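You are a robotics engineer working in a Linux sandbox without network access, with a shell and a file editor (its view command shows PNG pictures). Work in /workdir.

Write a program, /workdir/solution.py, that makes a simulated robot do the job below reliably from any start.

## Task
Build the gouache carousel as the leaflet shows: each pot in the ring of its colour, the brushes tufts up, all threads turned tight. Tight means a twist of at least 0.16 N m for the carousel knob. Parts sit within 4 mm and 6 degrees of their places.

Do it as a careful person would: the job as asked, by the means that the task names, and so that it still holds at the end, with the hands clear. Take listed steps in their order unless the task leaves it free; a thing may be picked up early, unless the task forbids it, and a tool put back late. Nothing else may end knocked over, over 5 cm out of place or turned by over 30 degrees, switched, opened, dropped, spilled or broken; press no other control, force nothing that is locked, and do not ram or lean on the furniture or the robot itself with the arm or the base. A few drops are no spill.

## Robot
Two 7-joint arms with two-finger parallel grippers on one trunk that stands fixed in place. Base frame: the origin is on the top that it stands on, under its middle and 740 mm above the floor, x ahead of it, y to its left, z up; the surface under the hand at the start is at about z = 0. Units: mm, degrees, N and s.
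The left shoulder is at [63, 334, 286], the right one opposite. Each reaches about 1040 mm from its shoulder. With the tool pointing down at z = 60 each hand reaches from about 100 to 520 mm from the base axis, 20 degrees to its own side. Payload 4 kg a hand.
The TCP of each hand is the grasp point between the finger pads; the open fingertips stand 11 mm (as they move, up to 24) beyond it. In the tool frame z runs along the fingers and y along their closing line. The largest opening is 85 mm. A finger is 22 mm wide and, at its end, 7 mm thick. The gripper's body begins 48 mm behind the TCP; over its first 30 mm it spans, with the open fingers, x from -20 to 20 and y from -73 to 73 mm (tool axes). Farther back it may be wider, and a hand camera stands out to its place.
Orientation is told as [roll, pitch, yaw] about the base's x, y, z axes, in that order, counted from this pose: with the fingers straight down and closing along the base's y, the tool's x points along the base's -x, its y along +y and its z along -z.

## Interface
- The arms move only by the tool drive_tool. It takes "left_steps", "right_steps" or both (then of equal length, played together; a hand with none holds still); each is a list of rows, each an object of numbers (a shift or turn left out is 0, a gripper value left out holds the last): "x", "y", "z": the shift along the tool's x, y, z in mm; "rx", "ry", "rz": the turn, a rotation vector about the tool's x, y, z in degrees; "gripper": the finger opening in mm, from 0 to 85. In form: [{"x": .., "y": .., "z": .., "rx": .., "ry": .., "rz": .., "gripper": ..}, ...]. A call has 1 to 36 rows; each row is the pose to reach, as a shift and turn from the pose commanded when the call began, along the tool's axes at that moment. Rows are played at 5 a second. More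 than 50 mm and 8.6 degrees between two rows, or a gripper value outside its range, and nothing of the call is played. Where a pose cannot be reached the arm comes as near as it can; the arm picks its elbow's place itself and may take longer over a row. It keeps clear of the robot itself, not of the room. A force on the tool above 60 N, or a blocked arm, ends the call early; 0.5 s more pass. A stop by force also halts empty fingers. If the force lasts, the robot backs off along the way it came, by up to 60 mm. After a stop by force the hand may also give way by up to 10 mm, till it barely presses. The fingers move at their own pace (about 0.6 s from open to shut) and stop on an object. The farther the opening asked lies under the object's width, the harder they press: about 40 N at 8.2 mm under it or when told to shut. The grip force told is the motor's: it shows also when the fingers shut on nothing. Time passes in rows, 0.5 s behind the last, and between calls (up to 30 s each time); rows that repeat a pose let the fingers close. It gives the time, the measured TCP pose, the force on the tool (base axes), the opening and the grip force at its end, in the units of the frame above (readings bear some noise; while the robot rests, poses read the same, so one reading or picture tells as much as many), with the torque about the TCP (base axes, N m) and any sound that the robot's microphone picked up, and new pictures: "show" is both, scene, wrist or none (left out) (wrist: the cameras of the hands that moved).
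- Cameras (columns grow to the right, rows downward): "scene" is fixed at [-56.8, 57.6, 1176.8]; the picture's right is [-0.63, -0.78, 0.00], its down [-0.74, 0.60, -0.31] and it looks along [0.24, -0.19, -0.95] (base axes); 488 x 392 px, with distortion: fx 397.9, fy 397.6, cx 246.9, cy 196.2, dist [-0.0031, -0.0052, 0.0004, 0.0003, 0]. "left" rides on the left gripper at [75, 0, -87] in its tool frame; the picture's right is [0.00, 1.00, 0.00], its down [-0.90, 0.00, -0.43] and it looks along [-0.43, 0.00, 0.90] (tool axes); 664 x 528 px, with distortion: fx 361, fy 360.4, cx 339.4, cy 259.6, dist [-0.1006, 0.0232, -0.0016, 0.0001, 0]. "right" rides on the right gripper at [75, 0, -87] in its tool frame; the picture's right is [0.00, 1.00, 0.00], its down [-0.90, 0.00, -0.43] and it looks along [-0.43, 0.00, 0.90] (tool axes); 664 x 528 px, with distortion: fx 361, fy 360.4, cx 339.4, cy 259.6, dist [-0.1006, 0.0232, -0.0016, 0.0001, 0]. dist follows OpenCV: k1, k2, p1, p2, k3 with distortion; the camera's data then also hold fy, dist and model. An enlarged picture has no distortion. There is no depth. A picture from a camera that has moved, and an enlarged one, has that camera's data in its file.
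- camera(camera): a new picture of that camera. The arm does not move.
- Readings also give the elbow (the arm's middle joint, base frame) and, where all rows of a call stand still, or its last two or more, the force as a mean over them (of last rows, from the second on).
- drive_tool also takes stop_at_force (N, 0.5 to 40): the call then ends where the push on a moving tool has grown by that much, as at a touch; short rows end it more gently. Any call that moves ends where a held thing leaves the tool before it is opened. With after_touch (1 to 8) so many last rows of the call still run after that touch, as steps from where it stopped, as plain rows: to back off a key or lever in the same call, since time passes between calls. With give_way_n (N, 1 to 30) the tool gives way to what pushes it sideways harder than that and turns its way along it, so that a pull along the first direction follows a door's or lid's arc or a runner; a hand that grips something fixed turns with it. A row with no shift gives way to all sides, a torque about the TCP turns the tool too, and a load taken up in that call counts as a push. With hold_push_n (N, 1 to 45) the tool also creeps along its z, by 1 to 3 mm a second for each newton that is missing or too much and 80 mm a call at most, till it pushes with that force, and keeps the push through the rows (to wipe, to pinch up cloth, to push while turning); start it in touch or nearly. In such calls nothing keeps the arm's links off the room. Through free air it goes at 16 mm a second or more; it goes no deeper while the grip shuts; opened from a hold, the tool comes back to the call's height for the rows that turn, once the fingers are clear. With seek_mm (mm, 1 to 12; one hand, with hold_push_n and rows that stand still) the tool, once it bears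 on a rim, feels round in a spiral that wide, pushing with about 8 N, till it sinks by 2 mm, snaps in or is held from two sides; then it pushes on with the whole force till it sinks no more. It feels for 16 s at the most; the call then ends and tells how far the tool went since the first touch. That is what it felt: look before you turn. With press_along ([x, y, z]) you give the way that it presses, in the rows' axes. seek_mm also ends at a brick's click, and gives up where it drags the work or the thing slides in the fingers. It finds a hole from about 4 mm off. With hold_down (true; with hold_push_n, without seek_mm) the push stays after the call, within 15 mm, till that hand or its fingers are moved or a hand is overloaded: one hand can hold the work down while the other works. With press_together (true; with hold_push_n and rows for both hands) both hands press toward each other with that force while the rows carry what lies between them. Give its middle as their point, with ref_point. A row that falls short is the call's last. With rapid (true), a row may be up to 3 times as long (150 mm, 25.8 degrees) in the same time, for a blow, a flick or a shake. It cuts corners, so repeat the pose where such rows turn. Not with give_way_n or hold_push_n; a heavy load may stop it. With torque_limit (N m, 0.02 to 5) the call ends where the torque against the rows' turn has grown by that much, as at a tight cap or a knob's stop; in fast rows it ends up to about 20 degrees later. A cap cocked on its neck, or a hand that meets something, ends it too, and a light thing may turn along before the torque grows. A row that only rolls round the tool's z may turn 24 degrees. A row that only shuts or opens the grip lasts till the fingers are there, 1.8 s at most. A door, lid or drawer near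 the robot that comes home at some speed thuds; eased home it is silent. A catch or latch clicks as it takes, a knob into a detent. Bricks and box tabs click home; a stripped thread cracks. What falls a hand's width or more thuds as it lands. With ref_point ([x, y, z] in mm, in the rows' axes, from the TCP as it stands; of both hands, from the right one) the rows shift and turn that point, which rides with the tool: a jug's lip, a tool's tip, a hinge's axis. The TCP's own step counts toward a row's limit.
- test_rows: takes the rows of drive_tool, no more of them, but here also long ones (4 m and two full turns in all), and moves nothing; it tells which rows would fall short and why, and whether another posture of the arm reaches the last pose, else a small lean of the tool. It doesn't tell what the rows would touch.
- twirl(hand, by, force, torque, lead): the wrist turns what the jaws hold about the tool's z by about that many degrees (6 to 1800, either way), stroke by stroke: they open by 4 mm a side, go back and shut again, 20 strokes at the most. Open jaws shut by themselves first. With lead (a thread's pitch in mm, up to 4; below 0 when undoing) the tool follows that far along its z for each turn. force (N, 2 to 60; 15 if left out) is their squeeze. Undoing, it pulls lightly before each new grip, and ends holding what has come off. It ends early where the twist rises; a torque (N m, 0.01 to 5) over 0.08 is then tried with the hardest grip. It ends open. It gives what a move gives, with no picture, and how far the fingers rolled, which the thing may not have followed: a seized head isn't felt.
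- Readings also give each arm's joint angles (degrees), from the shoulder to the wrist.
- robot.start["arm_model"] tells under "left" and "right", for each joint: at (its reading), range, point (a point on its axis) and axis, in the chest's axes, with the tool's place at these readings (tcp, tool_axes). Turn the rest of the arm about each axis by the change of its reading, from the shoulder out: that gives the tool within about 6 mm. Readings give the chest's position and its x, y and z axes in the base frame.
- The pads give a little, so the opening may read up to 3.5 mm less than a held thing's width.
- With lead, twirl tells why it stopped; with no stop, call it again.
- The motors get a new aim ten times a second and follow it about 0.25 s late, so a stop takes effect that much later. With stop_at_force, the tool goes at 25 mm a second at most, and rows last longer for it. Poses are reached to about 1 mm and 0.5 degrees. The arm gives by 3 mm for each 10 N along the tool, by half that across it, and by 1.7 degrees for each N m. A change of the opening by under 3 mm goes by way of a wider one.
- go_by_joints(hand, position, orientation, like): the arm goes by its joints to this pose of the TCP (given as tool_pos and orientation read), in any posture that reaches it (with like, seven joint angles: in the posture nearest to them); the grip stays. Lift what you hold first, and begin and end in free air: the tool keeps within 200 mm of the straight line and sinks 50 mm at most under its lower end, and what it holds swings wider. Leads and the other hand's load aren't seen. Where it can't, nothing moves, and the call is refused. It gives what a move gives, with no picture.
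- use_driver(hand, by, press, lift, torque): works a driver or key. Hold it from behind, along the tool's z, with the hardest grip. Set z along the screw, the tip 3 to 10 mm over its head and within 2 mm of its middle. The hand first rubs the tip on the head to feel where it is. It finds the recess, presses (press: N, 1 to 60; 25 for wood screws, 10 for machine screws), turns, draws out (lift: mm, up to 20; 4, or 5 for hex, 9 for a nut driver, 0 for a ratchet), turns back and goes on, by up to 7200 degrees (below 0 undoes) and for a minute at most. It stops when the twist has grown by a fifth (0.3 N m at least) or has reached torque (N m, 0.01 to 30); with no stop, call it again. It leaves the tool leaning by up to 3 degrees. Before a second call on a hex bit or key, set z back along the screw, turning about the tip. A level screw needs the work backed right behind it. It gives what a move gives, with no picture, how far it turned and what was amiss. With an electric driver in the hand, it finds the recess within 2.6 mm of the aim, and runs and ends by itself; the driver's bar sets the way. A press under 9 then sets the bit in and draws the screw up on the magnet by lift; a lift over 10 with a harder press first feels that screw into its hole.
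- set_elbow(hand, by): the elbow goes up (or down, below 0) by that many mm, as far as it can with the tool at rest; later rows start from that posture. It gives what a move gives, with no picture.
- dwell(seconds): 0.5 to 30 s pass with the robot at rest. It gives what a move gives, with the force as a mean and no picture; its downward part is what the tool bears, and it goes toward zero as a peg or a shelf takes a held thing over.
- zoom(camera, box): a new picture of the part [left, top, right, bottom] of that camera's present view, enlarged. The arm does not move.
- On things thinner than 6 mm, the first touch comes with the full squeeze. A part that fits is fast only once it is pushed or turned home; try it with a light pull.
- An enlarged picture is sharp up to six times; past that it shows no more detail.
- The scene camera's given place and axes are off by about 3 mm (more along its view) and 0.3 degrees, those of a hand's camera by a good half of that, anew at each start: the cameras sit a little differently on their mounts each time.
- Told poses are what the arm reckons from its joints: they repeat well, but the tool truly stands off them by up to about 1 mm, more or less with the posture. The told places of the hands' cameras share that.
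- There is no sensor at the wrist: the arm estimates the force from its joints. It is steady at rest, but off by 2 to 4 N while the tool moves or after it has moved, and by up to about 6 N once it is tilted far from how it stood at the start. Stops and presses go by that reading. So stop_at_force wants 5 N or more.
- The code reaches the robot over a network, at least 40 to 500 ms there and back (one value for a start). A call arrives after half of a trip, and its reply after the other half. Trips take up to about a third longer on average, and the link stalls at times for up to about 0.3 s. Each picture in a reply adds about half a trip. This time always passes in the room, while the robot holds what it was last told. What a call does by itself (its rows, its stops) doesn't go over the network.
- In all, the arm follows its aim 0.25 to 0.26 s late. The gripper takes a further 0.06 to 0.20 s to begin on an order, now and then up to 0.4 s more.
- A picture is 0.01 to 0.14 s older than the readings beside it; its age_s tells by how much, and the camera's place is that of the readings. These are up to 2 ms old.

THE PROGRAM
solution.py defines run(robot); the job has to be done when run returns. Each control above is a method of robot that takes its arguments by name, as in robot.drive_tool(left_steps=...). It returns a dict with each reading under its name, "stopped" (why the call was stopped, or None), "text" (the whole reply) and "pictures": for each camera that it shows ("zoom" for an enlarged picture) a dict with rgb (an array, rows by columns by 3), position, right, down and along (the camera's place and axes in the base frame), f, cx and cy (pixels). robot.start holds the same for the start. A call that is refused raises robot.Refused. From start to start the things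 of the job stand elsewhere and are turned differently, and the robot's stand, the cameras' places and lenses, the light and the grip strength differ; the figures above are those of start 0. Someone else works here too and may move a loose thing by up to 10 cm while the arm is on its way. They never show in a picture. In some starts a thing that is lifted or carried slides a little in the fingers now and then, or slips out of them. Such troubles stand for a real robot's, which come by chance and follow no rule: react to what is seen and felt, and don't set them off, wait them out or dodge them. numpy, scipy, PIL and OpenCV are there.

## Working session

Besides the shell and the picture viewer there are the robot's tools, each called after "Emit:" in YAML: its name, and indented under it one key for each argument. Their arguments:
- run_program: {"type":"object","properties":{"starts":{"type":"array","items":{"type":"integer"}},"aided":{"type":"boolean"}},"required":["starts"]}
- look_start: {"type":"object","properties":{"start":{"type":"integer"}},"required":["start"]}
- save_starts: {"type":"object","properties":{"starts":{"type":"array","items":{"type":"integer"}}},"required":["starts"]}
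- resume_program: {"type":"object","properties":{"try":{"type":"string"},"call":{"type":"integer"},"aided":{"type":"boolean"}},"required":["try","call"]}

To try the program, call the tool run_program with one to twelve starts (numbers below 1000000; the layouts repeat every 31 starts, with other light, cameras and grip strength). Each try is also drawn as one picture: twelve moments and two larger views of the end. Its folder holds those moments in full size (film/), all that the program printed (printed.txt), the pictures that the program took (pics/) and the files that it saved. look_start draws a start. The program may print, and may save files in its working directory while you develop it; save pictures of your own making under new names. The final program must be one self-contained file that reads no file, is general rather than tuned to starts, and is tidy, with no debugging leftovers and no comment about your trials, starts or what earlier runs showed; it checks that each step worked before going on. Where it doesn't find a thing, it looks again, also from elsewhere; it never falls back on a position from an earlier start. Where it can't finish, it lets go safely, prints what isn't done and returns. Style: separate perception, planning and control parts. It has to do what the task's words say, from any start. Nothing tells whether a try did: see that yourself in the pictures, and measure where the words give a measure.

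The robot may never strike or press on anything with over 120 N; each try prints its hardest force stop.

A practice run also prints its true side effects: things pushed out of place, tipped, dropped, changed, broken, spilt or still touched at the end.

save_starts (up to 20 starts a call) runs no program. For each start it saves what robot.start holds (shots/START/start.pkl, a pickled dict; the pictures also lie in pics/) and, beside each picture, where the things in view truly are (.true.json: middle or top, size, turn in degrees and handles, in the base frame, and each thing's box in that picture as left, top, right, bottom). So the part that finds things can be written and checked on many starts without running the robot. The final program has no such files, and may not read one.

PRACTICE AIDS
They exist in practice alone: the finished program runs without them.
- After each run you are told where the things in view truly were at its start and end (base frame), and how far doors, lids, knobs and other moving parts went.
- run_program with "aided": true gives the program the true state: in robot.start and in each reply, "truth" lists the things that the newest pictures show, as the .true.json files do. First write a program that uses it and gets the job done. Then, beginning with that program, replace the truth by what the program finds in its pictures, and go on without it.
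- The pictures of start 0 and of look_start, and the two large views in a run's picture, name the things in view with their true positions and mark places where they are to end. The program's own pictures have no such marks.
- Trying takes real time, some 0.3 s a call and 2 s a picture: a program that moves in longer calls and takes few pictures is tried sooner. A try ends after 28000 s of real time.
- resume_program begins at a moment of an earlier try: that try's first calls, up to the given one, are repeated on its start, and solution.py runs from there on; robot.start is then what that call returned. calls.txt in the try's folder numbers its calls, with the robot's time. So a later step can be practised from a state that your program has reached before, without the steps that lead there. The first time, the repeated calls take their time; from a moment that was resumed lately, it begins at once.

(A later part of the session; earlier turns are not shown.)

View /workdir/view/x.png

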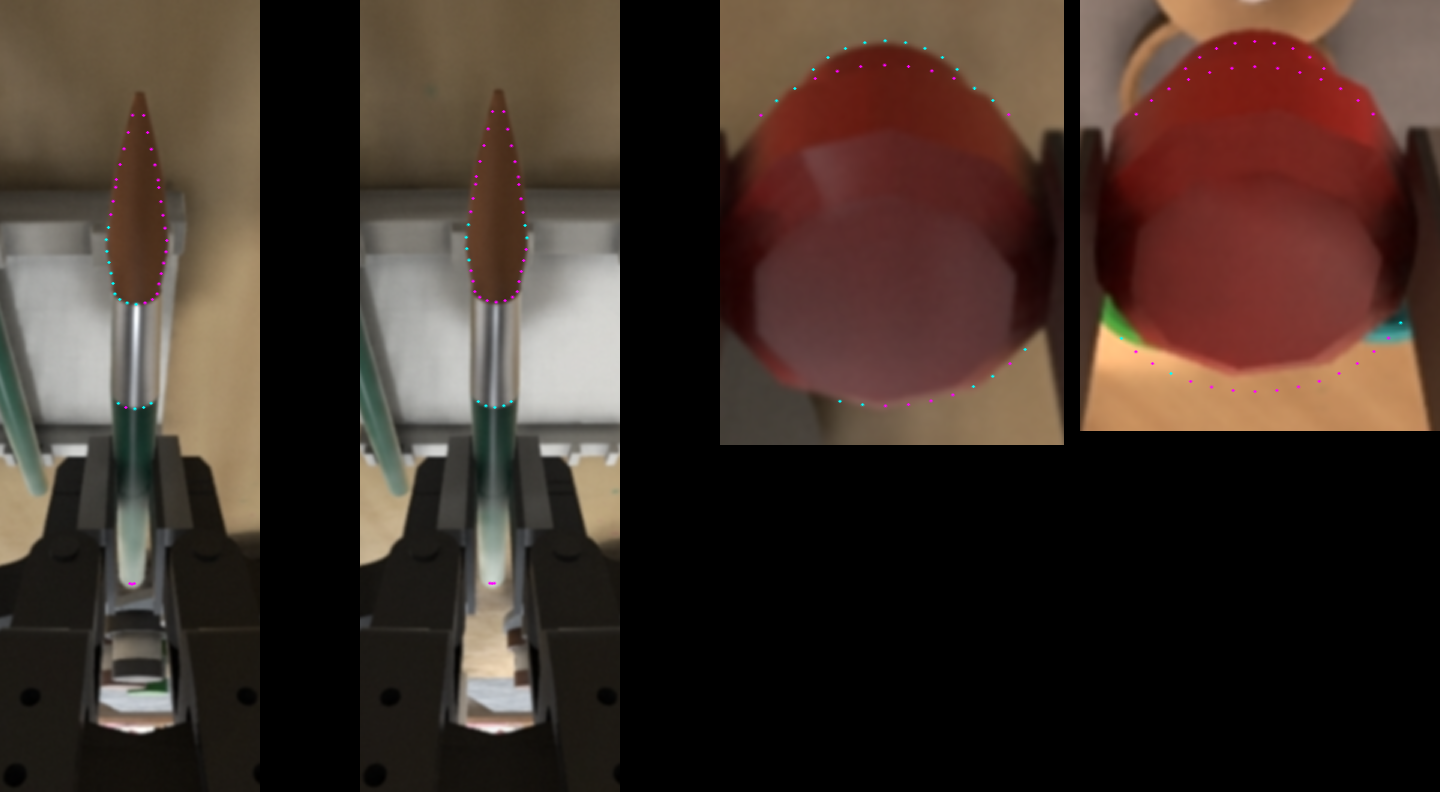

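```bash
cd /workdir && ls && wc -l src/*.py dev/*.py && cat src/1_model.py
```

```text
dev
pics
runs
shots
solution.py
src
start0
view
   261 src/1_model.py
   570 src/2_perception.py
   556 src/3_planning.py
   158 src/4_control.py
   255 src/5_job.py
   100 dev/base.py
     4 dev/build.py
    50 dev/bundle.py
     4 dev/fake.py
    52 dev/geo.py
    18 dev/hand.py
    59 dev/load.py
    62 dev/log.py
    13 dev/m.py
    17 dev/sheet.py
    25 dev/stats.py
    24 dev/survey0.py
    11 dev/t1.py
    16 dev/t10.py
     3 dev/t11.py
    16 dev/t12.py
    36 dev/t13.py
     6 dev/t14.py
    17 dev/t15.py
    20 dev/t16.py
    17 dev/t17.py
    13 dev/t18.py
    19 dev/t19.py
    27 dev/t2.py
    14 dev/t20.py
    15 dev/t21.py
    19 dev/t22.py
    15 dev/t3.py
    16 dev/t4.py
    34 dev/t5.py
    12 dev/t6.py
    13 dev/t7.py
     6 dev/t8.py
    25 dev/t9.py
    11 dev/v.py
  2609 total
"""Builds the gouache carousel with two arms.

Parts of this file: model (what the parts and the robot look like), perception
(pictures to poses), planning (grasps, views and paths), control (moving a hand)
and the job itself. Lengths are in mm and angles in degrees unless a name says
otherwise.
"""
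import itertools
import math
from collections import namedtuple

import cv2
import numpy as np
from scipy.spatial.transform import Rotation

# =============================================================================
# Model
# =============================================================================

X, Y, UP = np.eye(3)


class Trouble(Exception):
    """A step did not work out; it may be tried again after a new look."""


class Slipped(Trouble):
    """The held thing has left the fingers."""


class NoWay(Trouble):
    """No free pose or path was found."""


def unit(v):
    v = np.asarray(v, float)
    return v / np.maximum(np.linalg.norm(v, axis=-1, keepdims=True), 1e-9)


def heading(angle):
    a = np.radians(angle)
    return np.stack([np.cos(a), np.sin(a), np.zeros_like(a)], -1)


def azimuth(v):
    return np.degrees(np.arctan2(v[..., 1], v[..., 0]))


def angle_between(a, b):
    return np.degrees(np.arccos(np.clip((unit(a) * unit(b)).sum(-1), -1, 1)))


def turn(axis, angle):
    """Rotation matrices about one axis, for one angle or for an array of them."""
    x, y, z = unit(axis)
    k = np.array([[0, -z, y], [z, 0, -x], [-y, x, 0]])
    a = np.radians(np.asarray(angle, float))[..., None, None]
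    return np.eye(3) + np.sin(a) * k + (1 - np.cos(a)) * (k @ k)


def swing(a, b):
    """The least rotation that takes direction a to direction b."""
    axis = np.cross(a, b)
    if np.linalg.norm(axis) < 1e-9:
        axis = np.cross(a, [0.8, 0.6, 0.0])
    return turn(axis, angle_between(a, b))


class Pose:
    """A place and three axes (the columns of R); both may be stacks of poses."""

    def __init__(self, p, R=None):
        self.p = np.array(p, float)
        self.R = np.eye(3) if R is None else np.array(R, float)

    def __matmul__(self, other):
        return Pose(self.p + (self.R @ other.p[..., None])[..., 0], self.R @ other.R)

    def __getitem__(self, index):
        return Pose(self.p[index], self.R[index])

    def inverse(self):
        back = np.swapaxes(self.R, -1, -2)
        return Pose(-(back @ self.p[..., None])[..., 0], back)

    def apply(self, points):
        points = np.asarray(points, float)
        if points.ndim == 1:
            return self.p + self.R @ points
        return self.p[..., None, :] + points @ np.swapaxes(self.R, -1, -2)

    def shifted(self, by):
        return Pose(self.p + by, self.R)

    def raised(self, by):
        return self.shifted(by * UP)

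    @property
    def axis(self):
        return self.R[..., 2]


def tool_axes(yaw, tilt=0.0):
    """Fingers down with the camera towards yaw, then the tips leant to the camera's side."""
    return turn(UP, yaw) @ np.diag([1.0, -1.0, -1.0]) @ turn(Y, tilt)


# The parts. Each has its origin in the middle of its foot and z along its axis.
POT_RADIUS, POT_HEIGHT = 17.0, 40.0
CUP_RADIUS, CUP_HEIGHT = 21.0, 40.0
KNOB_RADIUS, KNOB_HEIGHT = 19.0, 36.0
BEARING_RADIUS, BEARING_HEIGHT = 27.0, 10.0
BASE_RADIUS, BASE_HEIGHT, SPINDLE_SHOULDER, SPINDLE_TOP = 75.0, 14.0, 74.0, 86.0
WHEEL_RADIUS, WHEEL_FLOOR, HUB_RADIUS, HUB_HEIGHT = 130.0, 6.0, 20.0, 50.0
WHEEL_LEVEL = BASE_HEIGHT + BEARING_HEIGHT
BRUSH_RADIUS, BRUSH_HANDLE, BRUSH_LENGTH = 4.2, 126.0, 179.0
RACK_PLATE, BRUSH_ON_RACK = 4.0, 16.0
LEAFLET_WIDTH, LEAFLET_DEPTH, LEAFLET_HEIGHT = 425.0, 144.0, 268.0
TABLE_LENGTH, TABLE_DEPTH = 1200.0, 810.0

# The wheel's seats in its own frame: middle, outer radius and height of the rim.
RING_COLOURS = ("scarlet", "orange", "gold", "lemon", "white", "black",
                "umber", "green", "turquoise", "cobalt", "violet", "rose")
SEATS = {colour: (106.0 * heading(30.0 * i), 21.5, 19.0) for i, colour in enumerate(RING_COLOURS)}
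SEATS.update({f"cup ring {i}": (52.0 * heading(a), 25.5, 16.0) for i, a in enumerate((215.0, 325.0))})
SEATS.update({f"tube {i}": (58.0 * heading(a), 9.0, 42.0) for i, a in enumerate((50.0, 90.0, 130.0))})
CUP_SEATS = [name for name in SEATS if name.startswith("cup")]
TUBES = [name for name in SEATS if name.startswith("tube")]
POT_ORDER = ("scarlet", "orange", "gold", "lemon", "turquoise", "cobalt",
             "violet", "rose", "white", "black", "umber", "green")

# Solids as cylinders along the part's z: (x, y, radius, from, to).
SOLIDS = {
    "pot": [(0, 0, POT_RADIUS, 0, POT_HEIGHT)],
    "cup": [(0, 0, CUP_RADIUS, 0, CUP_HEIGHT)],
    "knob": [(0, 0, KNOB_RADIUS, 0, KNOB_HEIGHT)],
    "bearing": [(0, 0, BEARING_RADIUS, 0, BEARING_HEIGHT)],
    "base": [(0, 0, BASE_RADIUS, 0, BASE_HEIGHT), (0, 0, 6.0, 0, SPINDLE_TOP)],
    "wheel": [(0, 0, WHEEL_RADIUS, 0, WHEEL_FLOOR), (0, 0, HUB_RADIUS, 0, HUB_HEIGHT)]
    + [(at[0], at[1], radius, 0, rim) for at, radius, rim in SEATS.values()],
    "brush": [(0, 0, BRUSH_RADIUS, 0, BRUSH_LENGTH)],
    "rack": [(x, y, 6.5, 0, 19.0) for x in (26.0, 126.0) for y in range(-45, 46, 6)],
}

# Edges that a picture can show. Circles are (x, y, radius, z, sort); the sort tells from
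# where one is seen sharply. Walls are (radius, z, radius, z) and show as two side lines.
CIRCLES = {
    "pot": [(0, 0, 16.8, 39.5, "top"), (0, 0, 17, 29.2, "band"), (0, 0, 16.2, 10.5, "band"), (0, 0, 16.2, 2.4, "band")],
    "cup": [(0, 0, 21, 40, "rim"), (0, 0, 19, 40, "mouth"), (0, 0, 21, 0.5, "foot")],
    "knob": [(0, 0, 18.5, 32, "top"), (0, 0, 18.5, 18, "foot")],
    "bearing": [(0, 0, 27, 10, "rim"), (0, 0, 27, 0, "foot"), (0, 0, 6.4, 8.5, "mouth")],
    "base": [(0, 0, 74.8, 12, "top"), (0, 0, 74.8, 0, "foot")],
    "wheel": [(0, 0, HUB_RADIUS, HUB_HEIGHT, "rim")]
    + [(at[0], at[1], radius, rim, "top") for at, radius, rim in SEATS.values()]
    + [(at[0], at[1], radius, WHEEL_FLOOR, "band") for at, radius, rim in SEATS.values()]
    + [(*SEATS[name][0][:2], 16.7, 17.5, "mouth") for name in RING_COLOURS]
    + [(*SEATS[name][0][:2], 21.6, 14.2, "mouth") for name in CUP_SEATS],
    "brush": [(0, 0, 2.2, 0, "foot"), (0, 0, 4.2, BRUSH_HANDLE, "band"), (0, 0, 3.3, 152, "band")],
}
WALLS = {
    "pot": [(17, 30, 17, 39), (16.2, 3, 16.2, 24)],
    "cup": [(21, 2, 21, 38)],
    "knob": [(18.5, 19, 18.5, 31)],
    "brush": [(2.5, 0.5, 3.9, 2.5), (4.2, 4, 4.2, 124), (3.3, 153, 4, 159), (4, 161, 2.6, 169), (2.5, 170, 0.6, 178)],
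}

# Colours without glare, in a light in which the table looks like WOOD.
WOOD = np.array([160.0, 130.0, 92.0])
PAINTS = {
    "scarlet": (186, 42, 40), "orange": (212, 96, 42), "gold": (184, 136, 44), "lemon": (210, 188, 42),
    "white": (216, 205, 192), "black": (42, 42, 42), "umber": (100, 62, 42), "green": (48, 130, 52),
    "turquoise": (36, 140, 138), "cobalt": (44, 64, 152), "violet": (104, 50, 132), "rose": (210, 104, 132),
    "knob": (152, 42, 38), "cup": (40, 56, 62), "bearing": (190, 175, 144), "base": (44, 44, 46),
    "brush": (36, 84, 66),
}


class Thing:
    """One part: its pose (None while it is unknown or in a hand) and, once built in, its seat."""

    def __init__(self, kind, name=None, paint=None, pose=None):
        self.kind, self.name, self.paint = kind, name or kind, paint or kind
        self.pose = pose
        self.seat = None
        self.last_seen = None

    def at(self, pose):
        """A stand-in for this part at another pose."""
        return Thing(self.kind, self.name, self.paint, pose)

    def lose(self):
        self.last_seen, self.pose, self.seat = self.middle, None, None

    @property
    def radius(self):
        return SOLIDS[self.kind][0][2]

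    @property
    def height(self):
        return max(solid[4] for solid in SOLIDS[self.kind])

    @property
    def middle(self):
        return self.pose.apply([0, 0, self.height / 2])

    @property
    def upright(self):
        return self.pose.axis[2] > 0.94

    def balls(self):
        """Balls (x, y, z, radius) in the part's frame that together stand for its skin."""
        out = []
        for x, y, radius, low, high in SOLIDS[self.kind]:
            size = min(radius, (high - low) / 2, 8.0)
            count = max(1, min(24, int((radius - size) * 2 * math.pi / 12)))
            for z in np.linspace(low + size, high - size, max(1, int((high - low) / 12))):
                for offset in (radius - size) * heading(np.arange(count) * 360.0 / count):
                    out.append((x + offset[0], y + offset[1], z, size))
        return np.array(out)


# The hand, in the tool's frame.
CAMERA_SLANT = 25.5
CAMERA_MOUNT = Pose([75.0, 0.0, -87.0], turn(Y, -CAMERA_SLANT) @ turn(UP, 90))
FULL_OPENING, FINGER_WIDTH = 85.0, 22.0


def placed(balls, pose):
    """Balls (x, y, z, radius) taken from a pose's own frame to the outer one."""
    return np.column_stack([pose.apply(balls[:, :3]), balls[:, 3]])


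def finger_reach(opening):
    """How far the fingertips stand beyond the TCP at this opening."""
    return math.sqrt(57.15 ** 2 - (opening / 2 - 5.2) ** 2) - 32.3


def hand_balls(opening):
    """Balls (x, y, z, radius) that together stand for the hand at this opening."""
    tip, half = finger_reach(opening), opening / 2
    out = []
    for side in (-1, 1):
        out += [(x, side * (half + 3.5), tip - z, 3.5)
                for x in (-7.5, 0, 7.5) for z in (3.5, 10, 17, 25, 34)]
        out += [(x, side * (half + y), tip - 1.5, 1.5) for x in (-9.5, 9.5) for y in (1.5, 5.5)]
        out += [(x, side * (half + 10), tip - z, 4.2) for x in (-4, 4) for z in (10, 17, 25, 34)]
        knuckle = np.array([half + 27, tip - 51])
        crank = np.array([56.5 + opening * 0.085, -62 - opening * 0.26])
        for x in (-7, 7):
            out += [(x, side * (half + y), tip - 47, 8) for y in (9, 19)]
            out += [(x, side * y, z, 8) for y, z in np.linspace(knuckle, crank, 5)]
        for y, z in np.linspace([half + 9, tip - 53], [13, -72], 3):
            out += [(x, side * y, z, 7.5) for x in (-12, 12)]
        out += [(0, side * 8, -67, 20), (0, side * 24, -82, 20)]
        out += [(x, side * 14, -53, 6) for x in (-14, 14)]
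        out += [(-42, side * 7, z, 15) for z in (-94, -108)]
        out += [(82, side * 4, -98, 20), (60, side * 28, -150, 21)]
    out += [(50, 0, -114, 10), (60, 0, -150, 21)]
    out += [(x, y, -108, 12) for x, y, _ in 27 * heading(np.arange(8) * 45.0)]
    out += [(0, 0, -z, 40) for z in range(135, 290, 30)]
    return np.array(out, float)
```

```bash
cd /workdir && cat src/2_perception.py | head -c 29000
```

```text
# =============================================================================
# Perception
# =============================================================================

GAMMA = 2.2


class View:
    """One picture with its camera, and the pixels that the robot itself covers."""

    def __init__(self, picture, tool, mount, blockers):
        self.tool, self.pose = tool, tool @ mount
        self.focal = np.array([picture["f"], picture.get("fy", picture["f"])])
        self.centre = np.array([picture["cx"], picture["cy"]])
        self.dist = np.array(picture.get("dist", np.zeros(5)), float)
        self.rgb = cv2.GaussianBlur(np.asarray(picture["rgb"], np.float32), (0, 0), 0.7)
        self.tone = np.log(self.rgb + 0.25 * np.median(self.rgb) + 4)
        self.linear = cv2.GaussianBlur((np.float32(picture["rgb"]) / np.median(self.rgb + 1)) ** GAMMA, (0, 0), 0.7)
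        self.size = np.array(self.rgb.shape[1::-1])
        grid = np.stack(np.meshgrid(*(np.arange(1.5, n, 4) for n in self.size)), -1)
        self.coarse_rays = self.rays(grid)
        self.clear = np.ones(grid.shape[:2], bool)
        self.cover(blockers)
        self.find_table(self.sample(self.rgb, grid))

    def find_table(self, colours):
        """Picks out the wood of the table, which tells the colour of the light."""
        down = -self.coarse_rays[..., 2:]
        places = self.pose.p + self.coarse_rays * self.pose.p[2] / np.maximum(down, 1e-3)
        red, green, blue = np.moveaxis(np.log(colours + 2), -1, 0)
        warmth = red - blue
        wooden = (self.clear & (np.abs(places[..., 0] - 320) < 360) & (np.abs(places[..., 1]) < 700)
                  & (np.abs(warmth - 0.6) < 0.4) & (np.abs(red - green - 0.38 * warmth) < 0.09) & (colours[..., 0] < 250))
        if wooden.sum() < 50:
            wooden = np.ones_like(wooden)
        wooden &= warmth > np.percentile(warmth[wooden], 60) - 0.2
        self.wood_places, self.wood_colours = places[wooden], colours[wooden]

    def light(self, point=None):
        """By how much each channel is brighter than in the model's light, near a point or overall."""
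        colours = self.wood_colours
        if point is not None:
            distance = np.linalg.norm(self.wood_places[:, :2] - point[:2], axis=1)
            colours = colours[distance < max(75, np.percentile(distance, 3))]
        return np.median(colours, 0) / WOOD

    def cover(self, balls):
        """Marks the pixels in which these balls (x, y, z, radius) lie as hidden."""
        to = balls[:, :3] - self.pose.p
        tangent2 = (to ** 2).sum(1) - balls[:, 3] ** 2
        ahead = (to @ self.pose.axis > 0) & (tangent2 > 400)
        cones = (to[ahead] / np.sqrt(tangent2[ahead, None])).astype(np.float32)
        self.clear &= (self.coarse_rays.astype(np.float32) @ cones.T).max(-1, initial=0) < 1

    def rays(self, pixels):
        lens = np.array([[self.focal[0], 0, self.centre[0]], [0, self.focal[1], self.centre[1]], [0, 0, 1]])
        flat = cv2.undistortPoints(np.reshape(pixels, (-1, 1, 2)).astype(float), lens, self.dist)
        flat = flat.reshape(np.shape(pixels))
        return unit(np.concatenate([flat, np.ones_like(flat[..., :1])], -1)) @ self.pose.R.T

    def project(self, points):
        """Pixels of the points; those behind or far beside the camera land outside the picture."""
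        local = (points - self.pose.p) @ self.pose.R
        x, y = (local[..., i] / np.maximum(local[..., 2], 1.0) for i in (0, 1))
        r2 = np.minimum(x * x + y * y, 3.0)
        k1, k2, p1, p2, k3 = self.dist
        gain = 1 + r2 * (k1 + r2 * (k2 + r2 * k3))
        bent = np.stack([x * gain + 2 * p1 * x * y + p2 * (r2 + 2 * x * x),
                         y * gain + 2 * p2 * x * y + p1 * (r2 + 2 * y * y)], -1)
        return np.where(((local[..., 2] > 1) & (r2 < 3))[..., None], bent * self.focal + self.centre, -999.0)

    def shows(self, pixels):
        inside = ((pixels > 1) & (pixels < self.size - 2)).all(-1)
        column, row = (np.clip(pixels[..., i], 0, self.size[i] - 1).astype(int) // 4 for i in (0, 1))
        return inside & self.clear[row, column]

    def covers(self, points):
        """How well the picture shows each of the points, from 0 to 1."""
        return self.shows(self.project(points)) * np.clip(steepness(self, points) / 0.25, 0, 1)

    def sample(self, image, pixels):
        maps = np.reshape(pixels, (-1, pixels.shape[-2], 2)).astype(np.float32)
        return cv2.remap(image, maps, None, cv2.INTER_LINEAR, borderMode=cv2.BORDER_REPLICATE).reshape(
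            pixels.shape[:-1] + image.shape[2:])

    def colours(self, points):
        """The colours at those of the points that the picture shows."""
        pixels = self.project(np.reshape(points, (-1, 3)))
        return self.sample(self.rgb, pixels)[self.shows(pixels)]


class Sheet:
    """A level grid over the table, on which pictures are laid out as seen from straight above."""

    def __init__(self, low, high, step):
        self.step = step
        self.xs, self.ys = (np.arange(a, b, step) for a, b in zip(low, high))
        self.points = np.stack([*np.meshgrid(self.xs, self.ys, indexing="ij"),
                                np.zeros((len(self.xs), len(self.ys)))], -1).astype(np.float32)

    def lay(self, view, image, level):
        """The image on the plane at that level, and where the picture shows the plane."""
        pixels = view.project(self.points + level * UP)
        return view.sample(image, pixels), view.shows(pixels)

    def peaks(self, score, least, apart):
        """Places (x, y, 0) and values of the score's local maxima, best first."""
        width = 2 * int(apart / self.step) + 1
        top = (score >= cv2.dilate(score, np.ones((width, width), np.uint8))) & (score > least)
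        order = np.argsort(-score[top])
        return self.points[top][order].astype(float), score[top][order]


def steepness(view, points):
    """How much a view counts at these points: less from afar and at a slant."""
    to = view.pose.p - points
    distance = np.linalg.norm(to, axis=-1)
    return (np.maximum(to[..., 2], 0) / distance) ** 4 * 300 / np.maximum(distance, 200)


def roundness(views, sheet, level, radius):
    """For each cell, the share of a circle round it that runs along edges in the pictures."""
    reach = int(radius / sheet.step) + 4
    offset = np.arange(-reach, reach + 1)[:, None] + 1j * np.arange(-reach, reach + 1)
    ring = np.exp(-0.5 * ((np.abs(offset) - radius / sheet.step) / 0.7) ** 2)
    ring /= ring.sum()
    phase = np.exp(2j * np.angle(offset))
    total, weight = 0.0, 0.02
    for view in views:
        tone, shown = sheet.lay(view, view.tone, level)
        shown = cv2.erode(shown.astype(np.float32), np.ones((3, 3)))
        gx, gy = (cv2.Sobel(tone, cv2.CV_32F, *order) / 8 for order in ((0, 1), (1, 0)))
        xx, yy, xy = ((a * b).sum(-1) for a, b in ((gx, gx), (gy, gy), (gx, gy)))
        gain = shown / (xx + yy + 0.04 ** 2)
        along = sum(cv2.filter2D(field * gain, -1, ring * part, borderType=cv2.BORDER_CONSTANT)
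                    for field, part in ((xx - yy, phase.real), (2 * xy, phase.imag)))
        share = cv2.filter2D(shown, -1, ring, borderType=cv2.BORDER_CONSTANT)
        counts = steepness(view, sheet.points + level * UP) * np.clip(2.5 * share - 1.5, 0, 1)
        total = total + counts * along / np.maximum(share, 0.5)
        weight = weight + counts
    return (total / weight).astype(np.float32)


def outline(kind, eye):
    """Points on the edges of a part that the eye (in the part's frame) can see, and their tangents."""
    points, tangents = [], []
    for x, y, radius, z, sort in CIRCLES[kind]:
        count = int(np.clip(2.4 * radius, 16, 150))
        out = heading(np.arange(count) * 360.0 / count)
        on = np.array([x, y, z]) + radius * out
        facing, above = (out * unit(eye - on)).sum(1), eye[2] > z
        seen = {"rim": (facing < 0.5) == above if above else facing > 0.05,
                "top": facing < 0.03 if above else facing > 0.05,
                "foot": facing > (0.2 if kind != "knob" or z else 0.5) if above else facing < 0,
                "band": facing > 0.2, "mouth": (facing > -0.03) & above}[sort]
        points.append(on[seen])
        tangents.append(np.cross(UP, out[seen]))
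    aside = math.hypot(eye[0], eye[1])
    for r0, z0, r1, z1 in WALLS.get(kind, ()):
        if aside > max(1.5 * r0, 0.3 * abs(eye[2] - z0)):
            for out in heading(azimuth(eye) + np.array([-1, 1]) * math.degrees(math.acos(r0 / aside))):
                a, b = r0 * out + z0 * UP, r1 * out + z1 * UP
                points.append(np.linspace(a, b, 2 + int((z1 - z0) / 2.5)))
                tangents.append(np.broadcast_to(unit(b - a), points[-1].shape))
    return np.vstack(points), np.vstack(tangents)


def screened(points, eye, things):
    """Which of the points a part hides from the eye. A solid hides nothing that lies in it."""
    out = np.zeros(len(points), bool)
    for thing in things:
        back = thing.pose.inverse()
        x, y, radius, low, high = np.array(SOLIDS[thing.kind], float).T
        local = back.apply(points)
        ray = back.apply(eye) - local
        dx, dy, z = local[:, :1] - x, local[:, 1:2] - y, local[:, 2:]
        climb = np.where(np.abs(ray[:, 2:]) < 1e-6, 1e-6, ray[:, 2:])
        enter, leave = np.sort([(low - z) / climb, (high - z) / climb], 0).clip(0, 1)
        nearest = -(dx * ray[:, :1] + dy * ray[:, 1:2]) / np.maximum((ray[:, :2] ** 2).sum(1), 1e-6)[:, None]
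        share = np.clip(nearest, enter, leave)
        crosses = (leave > enter) & (np.hypot(dx + share * ray[:, :1], dy + share * ray[:, 1:2]) < radius + 1)
        inside = (np.hypot(dx, dy) < radius + 1.5) & (z > low - 1.5) & (z < high + 1.5)
        out |= (crosses & ~inside).any(1)
    return out


def match_edges(view, thing, others, reach):
    """Looks for the picture's edges up to reach mm from the thing's outline.

    Gives the outline's points, how each moves across its edge in the picture (pixels for
    each mm), how far off the edge lies (pixels) and how clear it is (0 to 1)."""
    eye = view.pose.p
    points, tangents = outline(thing.kind, thing.pose.inverse().apply(eye))
    points, tangents = thing.pose.apply(points), tangents @ thing.pose.R.T
    pixels = view.project(points)
    normals = unit(view.project(points + 0.1 * tangents) - pixels)[:, ::-1] * [1, -1]
    scale = view.focal[0] / np.linalg.norm(thing.middle - eye)
    window = max(reach * scale, 1.5)
    steps = np.arange(-math.ceil(2 * window) - 2, math.ceil(2 * window) + 3) / 2
    lines = pixels[:, None] + steps[:, None] * normals[:, None]
    keep = view.shows(lines[:, [0, len(steps) // 2, -1]]).all(1) & ~screened(points, eye, [thing, *others])
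    points, pixels, normals, lines = points[keep], pixels[keep], normals[keep], lines[keep]
    if not len(points):
        return points, points, np.zeros(0), np.zeros(0)
    profile = view.sample(view.linear, lines)
    slope, contrast = (np.linalg.norm(a[:, 2:] - a[:, :-2], axis=2) for a in (profile, profile ** (0.5 / GAMMA)))
    peak = (slope[:, 1:-1] >= slope[:, 2:]) & (slope[:, 1:-1] >= slope[:, :-2])
    merit = peak * contrast[:, 1:-1] ** 2 / (contrast[:, 1:-1] ** 2 + 0.03 ** 2)
    best = (merit * np.exp(-0.5 * (steps[2:-2] / window) ** 2)).argmax(1)
    rows = np.arange(len(points))
    before, at, after = (slope[rows, best + i] for i in range(3))
    offsets = steps[2:-2][best] + 0.25 * (after - before) / np.maximum(2 * at - before - after, abs(after - before) + 1e-9)
    rates = np.stack([((view.project(points + 0.1 * e) - pixels) * normals).sum(1) / 0.1 for e in np.eye(3)], 1)
    return points, rates, offsets, merit[rows, best]


def fit(views, thing, spread, axes=np.eye(3), others=(), reaches=(4, 2.5, 1.2, 0.8), mount_spread=None):
    """Moves the thing's pose onto the edges in the views; gives the share of its outline that is borne out.

    The spread tells how far it may be off: shifts along the axes, then turns about them.
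    With mount_spread the camera's own place on the hand is corrected too."""
    spread = np.r_[spread, np.zeros(6) if mount_spread is None else mount_spread] * np.tile(np.repeat([1, np.pi / 180], 3), 2)
    moved, support = np.zeros(12), 0.0
    for reach in reaches:
        rows, offsets, clarity, slack = [], [], [], []
        pivot = thing.middle
        for view in views:
            points, rates, offset, clear = match_edges(view, thing, others, reach)
            camera = view.pose
            rows.append(np.hstack([rates @ axes, np.cross(points - pivot, rates) @ axes,
                                   -rates @ camera.R, -np.cross(points - camera.p, rates) @ camera.R]) * spread)
            offsets.append(offset)
            clarity.append(clear)
            slack.append(np.maximum(0.5, 0.3 * reach * np.linalg.norm(rates, axis=1)))
        rows, offsets, clarity, slack = (np.concatenate(a) for a in (rows, offsets, clarity, slack))
        if len(rows) < 12:
            return 0.0
        step = np.zeros(12)
        for ease in (3, 2, 1, 1, 1):
            weights = clarity / (1 + ((offsets - rows @ step) / (ease * slack)) ** 2) ** 2 / (2 * slack) ** 2
            step = np.linalg.solve((rows.T * weights) @ rows + np.eye(12), (rows.T * weights) @ offsets - moved)
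        moved += step
        support = np.mean(clarity * (np.abs(offsets - rows @ step) < 2 * slack))
        shift, twist, camera_shift, camera_twist = (step * spread).reshape(4, 3)
        R = Rotation.from_rotvec(axes @ twist).as_matrix()
        thing.pose = Pose(pivot + axes @ shift + R @ (thing.pose.p - pivot), R @ thing.pose.R)
        for view in views:
            view.pose = view.pose @ Pose(camera_shift, Rotation.from_rotvec(camera_twist).as_matrix())
    return support


def disc(inner, outer, count=40):
    """Points spread evenly over a level ring or disc round the origin."""
    share = (np.arange(count) + 0.5) / count
    return np.sqrt(inner ** 2 + (outer ** 2 - inner ** 2) * share)[:, None] * heading(np.arange(count) * 137.508)


def paint_misfit(colours, name, shade=0.11):
    """How badly each colour fits a paint, allowing for glare and for so much more or less light."""
    glare = np.array([0, 0.004, 0.01, 0.02, 0.035, 0.055, 0.08, 0.12, 0.18, 0.28])
    expected = np.log(np.power(PAINTS[name], GAMMA) + glare[:, None] * np.power(PAINTS["white"], GAMMA)) / GAMMA
    off = np.log(np.asarray(colours) + 1)[..., None, :] - expected
    weights = np.exp(2 * expected) / (np.exp(2 * expected) + 70.0 ** 2)
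    brighter = (off * weights).sum(-1) / weights.sum(-1)
    tint = ((off - brighter[..., None]) ** 2 * weights).sum(-1)
    return (tint / 0.045 ** 2 + 3 * np.log1p((brighter / shade) ** 2 / 3) + 20 * glare).min(-1)


def colour_misfits(views, points, names, shade=0.11):
    """How badly the colour at these points fits each of the paints, over all views that show them."""
    total, weight = np.full(len(names), 1e-2), 1e-4
    for view in views:
        colours = view.colours(points)
        if len(colours) > 0.7 * len(points):
            middle = points.mean(0)
            colour, counts = np.median(colours, 0) / view.light(middle), steepness(view, middle)
            total += counts * np.minimum([paint_misfit(colour, name, shade) for name in names], 40)
            weight += counts
    return total / weight


def find_furniture(views):
    """The far wall's x, the left wall's y and the leaflet's (front, right, left), from where the wood ends."""
    sheet = Sheet((0, -800), (900, 1000), 5.0)
    wood, weight = 0.0, 1e-6
    for view in views:
        colours, shown = sheet.lay(view, view.rgb, 0.0)
        colours = colours / view.light() / WOOD + 0.02
        counts = shown * steepness(view, sheet.points)
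        wood = wood + counts * np.clip(1.25 + np.log(colours[..., 0] / colours[..., 2]) / 0.25, 0, 1)
        weight = weight + counts
    wood, seen = wood / weight, weight > 0.003

    def drop(axis):
        """How much more wood lies just before each cell than just beyond it."""
        before, beyond = (sum(np.roll(wood, sign * k, axis) for k in range(1, 6)) / 5 for sign in (1, -1))
        return (before - beyond) * np.roll(seen, 5, axis) * np.roll(seen, -5, axis)

    ahead, span = drop(0), int(LEAFLET_WIDTH / sheet.step)
    edge = cv2.blur(ahead, (span, 1), borderType=cv2.BORDER_CONSTANT) * (sheet.xs > 300)[:, None]
    if edge.max() < 0.35:
        raise Trouble("the leaflet was not seen")
    nearest = np.argmax(edge.max(1) > 0.6 * edge.max())
    i, j = np.unravel_index(edge[:nearest + 8].argmax(), edge.shape)
    front, right, left = sheet.xs[i], sheet.ys[j] - LEAFLET_WIDTH / 2, sheet.ys[j] + LEAFLET_WIDTH / 2
    far = np.where(sheet.xs > front + LEAFLET_DEPTH, ahead[:, sheet.ys > left].sum(1), 0)
    side = np.where(sheet.ys > left + 2 * WHEEL_RADIUS, drop(1)[sheet.xs > 150].sum(0), 0)
    return sheet.xs[far.argmax()], sheet.ys[side.argmax()], (front, right - 15, left + 15)


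def wheel_turn(views, centre):
    """How a level wheel with its foot at centre is turned, by the colours of its rings."""
    angles = np.arange(0, 360, 2.0)
    band = disc(18, 20.5, 24) + 19 * UP
    misfit = np.zeros((len(RING_COLOURS), len(angles)))
    for view in views:
        pixels = view.project(centre + 106 * heading(angles)[:, None] + band)
        colours, shown = view.sample(view.rgb, pixels) / view.light(centre), view.shows(pixels)
        for i, name in enumerate(RING_COLOURS):
            merit = np.exp(-paint_misfit(colours, name, 0.25) / 10)
            misfit[i] -= steepness(view, centre) * np.roll((shown * merit).mean(1), -15 * i)
    return angles[misfit.sum(0).argmin()]


def brush_guesses(views, sheet, level):
    """Poses of brushes that lie level at this height, best first: a green handle, then a brown tuft."""
    green, brown, weight = 0.0, 0.0, 0.01
    for view in views:
        colours, shown = sheet.lay(view, view.rgb, level)
        r, g, b = np.moveaxis(np.log(colours / view.light() + 3), -1, 0)
        counts = shown * steepness(view, sheet.points)
        green = green + counts * np.clip((g - r - 0.05) / 0.25, 0, 1) * np.clip((g - b + 0.05) / 0.1, 0, 1)
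        brown = brown + counts * np.clip((r - g - 0.28) / 0.2, 0, 1)
        weight = weight + counts
    green, brown = (np.float32(a / weight) for a in (green, brown))
    cells = np.argwhere(green > 0.35)[:8000]
    if not len(cells):
        return []

    def mean(image, angle, stations, sides=(0,)):
        offsets = [(s - BRUSH_HANDLE / 2) * heading(angle) + t * heading(angle + 90) for s in stations for t in sides]
        spots = (cells[:, None] + np.array(offsets)[:, :2] / sheet.step)[..., ::-1]
        return cv2.remap(image, np.float32(spots), None, cv2.INTER_LINEAR).mean(1)

    angles, handle = np.arange(0, 360, 2.0), np.linspace(2, BRUSH_HANDLE - 2, 20)
    scores = np.array([mean(green, a, handle, (-1.5, 1.5)) - mean(green, a, handle[::2], (-10, 10))
                       - 0.3 * mean(green, a, (-10, -4, 130, 136)) + 0.25 * mean(brown, a, (155, 160, 165, 170))
                       for a in angles])
    guesses = []
    for i in np.argsort(-scores.max(0)):
        centre, axis = sheet.points[tuple(cells[i])] + level * UP, heading(angles[scores[:, i].argmax()])
        if scores[:, i].max() > 0.45 and all(np.linalg.norm(np.cross(centre - g.p, g.axis)) > 12 for g in guesses):
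            guesses.append(Pose(centre - BRUSH_HANDLE / 2 * axis, swing(UP, axis)))
    return guesses


def over_rack(views, pose):
    """Whether the white plate of the rack, rather than wood, lies under a brush."""
    for side in (-1, 1):
        strip = [pose.p * [1, 1, 0] + s * pose.axis + side * t * np.cross(UP, pose.axis) + RACK_PLATE * UP
                 for s in range(45, 110, 8) for t in (12, 16)]
        colours = np.vstack([view.colours(np.array(strip)) / view.light() / WOOD for view in views])
        if len(colours) > 10 and np.median(colours[:, 2] / (colours[:, 0] + 0.01)) > 1.28:
            return True
    return False


def fit_on_table(views, thing, others=()):
    """Fits a thing that rests on a level surface: it can only have slid or turned about the vertical."""
    turns = thing.kind == "wheel" or not thing.upright
    return fit(views, thing, [5, 5, 0, 0, 0, 4 * turns], others=others)


class World:
    """What is known of the parts, kept up to date from pictures."""

    # For each kind that stands: the height and radius of its top edge, and where its colour shows.
    TOPS = {"pot": (40.0, 17.0, disc(0, 11)), "cup": (40.0, 20.5, disc(0, 14)),
            "knob": (32.0, 18.3, disc(0, 10) + 4 * UP), "bearing": (10.0, 27.0, disc(11, 22)),
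            "base": (12.0, BASE_RADIUS, disc(30, 65))}

    def __init__(self):
        self.base, self.wheel, self.knob = Thing("base"), Thing("wheel"), Thing("knob")
        self.bearing, self.rack = Thing("bearing", "bearing ring"), Thing("rack")
        self.cups = [Thing("cup", "rinsing cup") for _ in CUP_SEATS]
        self.pots = [Thing("pot", f"{colour} pot", colour) for colour in POT_ORDER]
        self.brushes = [Thing("brush") for _ in TUBES]
        self.parts = [self.base, self.bearing, self.wheel, self.knob, *self.cups, *self.pots, *self.brushes]
        self.things = self.parts + [self.rack]
        self.table = np.array([[-80.0, -800.0], [760.0, 850.0]])

    def known(self, but=None):
        return [thing for thing in self.things if thing.pose is not None and thing is not but]

    def on_table(self, place, margin=0.0):
        return (place[..., :2] > self.table[0] + margin).all(-1) & (place[..., :2] < self.table[1] - margin).all(-1)

    def seat_pose(self, seat):
        """Where the foot of a part is when it sits in this seat."""
        if seat in SEATS:
            return Pose(self.wheel.pose.apply(SEATS[seat][0] + WHEEL_FLOOR * UP))
        level = {"under the wheel": BASE_HEIGHT, "on the bearing": WHEEL_LEVEL, "on the thread": SPINDLE_SHOULDER}
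        return Pose(self.base.pose.p + level[seat] * UP)

    def reseat(self):
        """Lets the parts that are built in follow the base and the wheel."""
        for thing in self.parts:
            if thing.seat is not None and thing is not self.wheel:
                thing.pose = self.seat_pose(thing.seat)

    def shows(self, views, thing):
        """Whether one of the views has a good sight of the place where the thing should be."""
        if thing.kind == "brush":
            points = thing.pose.apply(np.linspace(0, BRUSH_HANDLE, 20)[:, None] * UP)
        elif thing.upright:
            points = thing.pose.apply(disc(thing.radius, thing.radius) + SOLIDS[thing.kind][0][4] * UP)
        else:
            points = thing.middle + disc(0, thing.radius + 5)
        others = self.known(but=thing)
        return any(steepness(view, thing.middle) > 0.15
                   and np.mean(view.shows(view.project(points)) & ~screened(points, view.pose.p, others)) > 0.9
                   for view in views)

    def update(self, views, centre=None, span=300.0, held=()):
        """Finds the loose parts in the views; one that should show and does not is lost."""
        low, high = self.table if centre is None else np.clip([centre[:2] - span, centre[:2] + span], *self.table)
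        sheet = Sheet(low - 30, high + 30, 2.0)
        loose = [thing for thing in self.parts if thing.seat is None and thing not in held]
        if self.wheel.seat is not None or self.bearing.seat is not None:
            loose.remove(self.base)
        expected = [thing for thing in loose if thing.pose is not None and self.shows(views, thing)
                    and (thing.middle[:2] > low).all() and (thing.middle[:2] < high).all()]
        found = self.find_wheel(views, sheet) if self.wheel in loose else []
        for kinds in (["base"], ["pot", "cup", "knob", "bearing"]):
            found += self.find_standing(views, sheet, [thing for thing in loose if thing.kind in kinds])
        found += self.find_brushes(views, sheet, [thing for thing in loose if thing.kind == "brush"])
        for thing in expected:
            if thing not in found:
                thing.lose()
        return found

    def find_wheel(self, views, sheet):
        wheel = self.wheel
        for place in sheet.peaks(roundness(views, sheet, WHEEL_FLOOR, WHEEL_RADIUS), 0.3, 60)[0][:3]:
            guess = wheel.at(Pose(place, turn(UP, wheel_turn(views, place))))
            if fit_on_table(views, guess) > 0.4:
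                wheel.pose = guess.pose
                return [wheel]
        if wheel.pose is not None and self.still_there(views, wheel):
            return [wheel]
        return []

    def still_there(self, views, thing):
        guess = thing.at(thing.pose)
        if fit_on_table(views, guess, self.known(but=thing)) < 0.45:
            return False
        thing.pose = guess.pose
        return True

    def find_standing(self, views, sheet, sought):
        """Matches round top edges and their colours with the parts sought, surest match first."""
        matches = []
        large = [thing for thing in (self.wheel, self.base) if thing.pose is not None and thing not in sought]
        for kind in sorted({thing.kind for thing in sought}):
            things = [thing for thing in sought if thing.kind == kind]
            level, radius, patch = self.TOPS[kind]
            for place, score in zip(*sheet.peaks(roundness(views, sheet, level, radius), 0.42, 20)):
                if not self.on_table(place) or any(
                        np.hypot(*(place - thing.pose.p)[:2]) < thing.radius + 5 for thing in large):
                    continue
                misfits = colour_misfits(views, place + level * UP + patch, [thing.paint for thing in things],
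                                         0.3 if kind in ("cup", "base") else 0.11)
                for thing, misfit in zip(things, misfits):
                    cost = misfit + 30 * max(0.8 - score, 0)
                    if thing.pose is not None:
                        moved = np.linalg.norm(place - thing.pose.p)
                        cost += -6 if moved < 8 else 3 if moved < 150 else 100
                    matches.append((cost, thing, place))
        found = []
        for cost, thing, place in sorted(matches, key=lambda match: match[0]):
            if cost > 17 or thing in found or any(
                    np.linalg.norm(place - other.pose.p) < 0.8 * (thing.radius + other.radius) for other in found):
                continue
            guess = thing.at(Pose(place))
            stayed = thing.pose is not None and np.linalg.norm(place - thing.pose.p) < 8
            if fit_on_table(views, guess, found) < (0.2 if stayed else 0.3):
                continue
            if not stayed or self.shows(views, thing):
                thing.pose = guess.pose
            found.append(thing)
        return found

    def find_brushes(self, views, sheet, sought):
        found = [brush for brush in sought
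                 if brush.pose is not None and self.shows(views, brush) and self.still_there(views, brush)]
        missing = [brush for brush in sought if brush not in found and (brush.pose is None or self.shows(views, brush))]
        if not missing:
            return found
        taken = [brush for brush in sought if brush not in missing]
        for level in (BRUSH_ON_RACK, BRUSH_RADIUS):
            for pose in brush_guesses(views, sheet, level)[:6] if missing else ():
                guess = Thing("brush", pose=pose)
                if (missing and over_rack(views, pose) == (level == BRUSH_ON_RACK) and fit_on_table(views, guess) > 0.3
                        and all(np.linalg.norm(guess.middle - brush.middle) > 25 for brush in taken)):
                    brush = missing.pop()
                    brush.pose = guess.pose
                    taken.append(brush)
                    found.append(brush)
        racked = [brush for brush in taken if brush.pose.p[2] > BRUSH_ON_RACK - 2]
        if racked and (self.rack.pose is None or len(racked) == len(self.brushes)):
            self.rack.pose = Pose(np.mean([brush.pose.p for brush in racked], 0) * [1, 1, 0],
                                  turn(UP, azimuth(sum(brush.pose.axis for brush in racked))))
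        return found

    def refine(self, view, thing, whole):
        """Pins down a thing that a hand is about to take; whole, all round it is looked over too."""
        if whole or not self.still_there([view], thing):
            if thing not in self.update([view], thing.middle, 160.0):
                if thing.pose is not None:
                    thing.lose()
                raise Trouble(f"the {thing.name} is not where it was")

    def track(self, view, carried=()):
        """Follows the carousel: its base or, once that is on, its wheel, which is free to turn."""
        body, level = (self.wheel, WHEEL_LEVEL) if self.wheel.seat is not None else (self.base, 0.0)
        others = self.known(but=body) + list(carried)

 
```

```bash
cd /workdir && cat src/2_perception.py | tail -c +28800
```

```text
is on, its wheel, which is free to turn."""
        body, level = (self.wheel, WHEEL_LEVEL) if self.wheel.seat is not None else (self.base, 0.0)
        others = self.known(but=body) + list(carried)

        def places():
            yield body.pose.p * [1, 1, 0]
            sheet = Sheet(body.pose.p[:2] - 280, body.pose.p[:2] + 280, 2.0)
            yield from sheet.peaks(roundness([view], sheet, level + SOLIDS[body.kind][0][4], body.radius), 0.3, 60)[0][:2]

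        for place in places():
            angles = [azimuth(body.pose.R[:, 0])]
            if body is self.wheel:
                angles.append(wheel_turn([view], place + level * UP))
                if angle_between(*heading(np.array(angles))) > 8:
                    del angles[0]
            for angle in angles:
                guess = body.at(Pose(place + level * UP, turn(UP, angle)))
                spread = [3, 3, 0.7, 0.3, 0.3, 3] if body is self.wheel else [3, 3, 0.5, 0, 0, 0]
                if fit([view], guess, spread, others=others, reaches=(4, 2.5, 1.2, 0.8, 0.5)) > 0.4:
                    self.base.pose = Pose(guess.pose.p - level * UP)
                    body.pose = guess.pose
                    self.reseat()
                    return
        raise Trouble("the carousel was not seen clearly")

    def check_seated(self, view, thing):
        """Whether the view shows a built-in part where it belongs."""
        guess = thing.at(thing.pose)
        support = fit([view], guess, [1.5, 1.5, 3, 2, 2, 0], others=self.known(but=thing), reaches=(3, 2, 1.2, 0.8))
        print("   seated", thing.name, round(support, 2), (guess.pose.p - thing.pose.p).round(1), angle_between(guess.pose.axis, UP).round(1))
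        return support > 0.35 and np.linalg.norm(guess.pose.p - thing.pose.p) < 3


def fit_in_hand(view, thing, hold):
    """The held thing's pose in the hand, which may have slid or turned between the pads, and its support."""
    held = view.tool @ hold
    spins = (0, 3, -3, 6, -6, 10, -10, 14, -14) if thing.kind == "wheel" else (0,)
    spread = [3, 1, 4, 1, 4, 3] if thing.kind == "wheel" else [3, 0.5, 4, 0.3, 4, 0.3]
    best = (0.0, hold)
    for slide, spin in itertools.product((0, 4, 8, 13, 18), spins):
        guess = thing.at(Pose(held.p - slide * UP, held.R @ turn(UP, spin)))
        support = fit([view], guess, spread, view.tool.R, reaches=(4, 2.5, 1.5, 0.8, 0.5, 0.4))
        if support > best[0] + 0.05:
            best = (support, view.tool.inverse() @ guess.pose)
        if support > 0.7:
            break
    return best[::-1]
```

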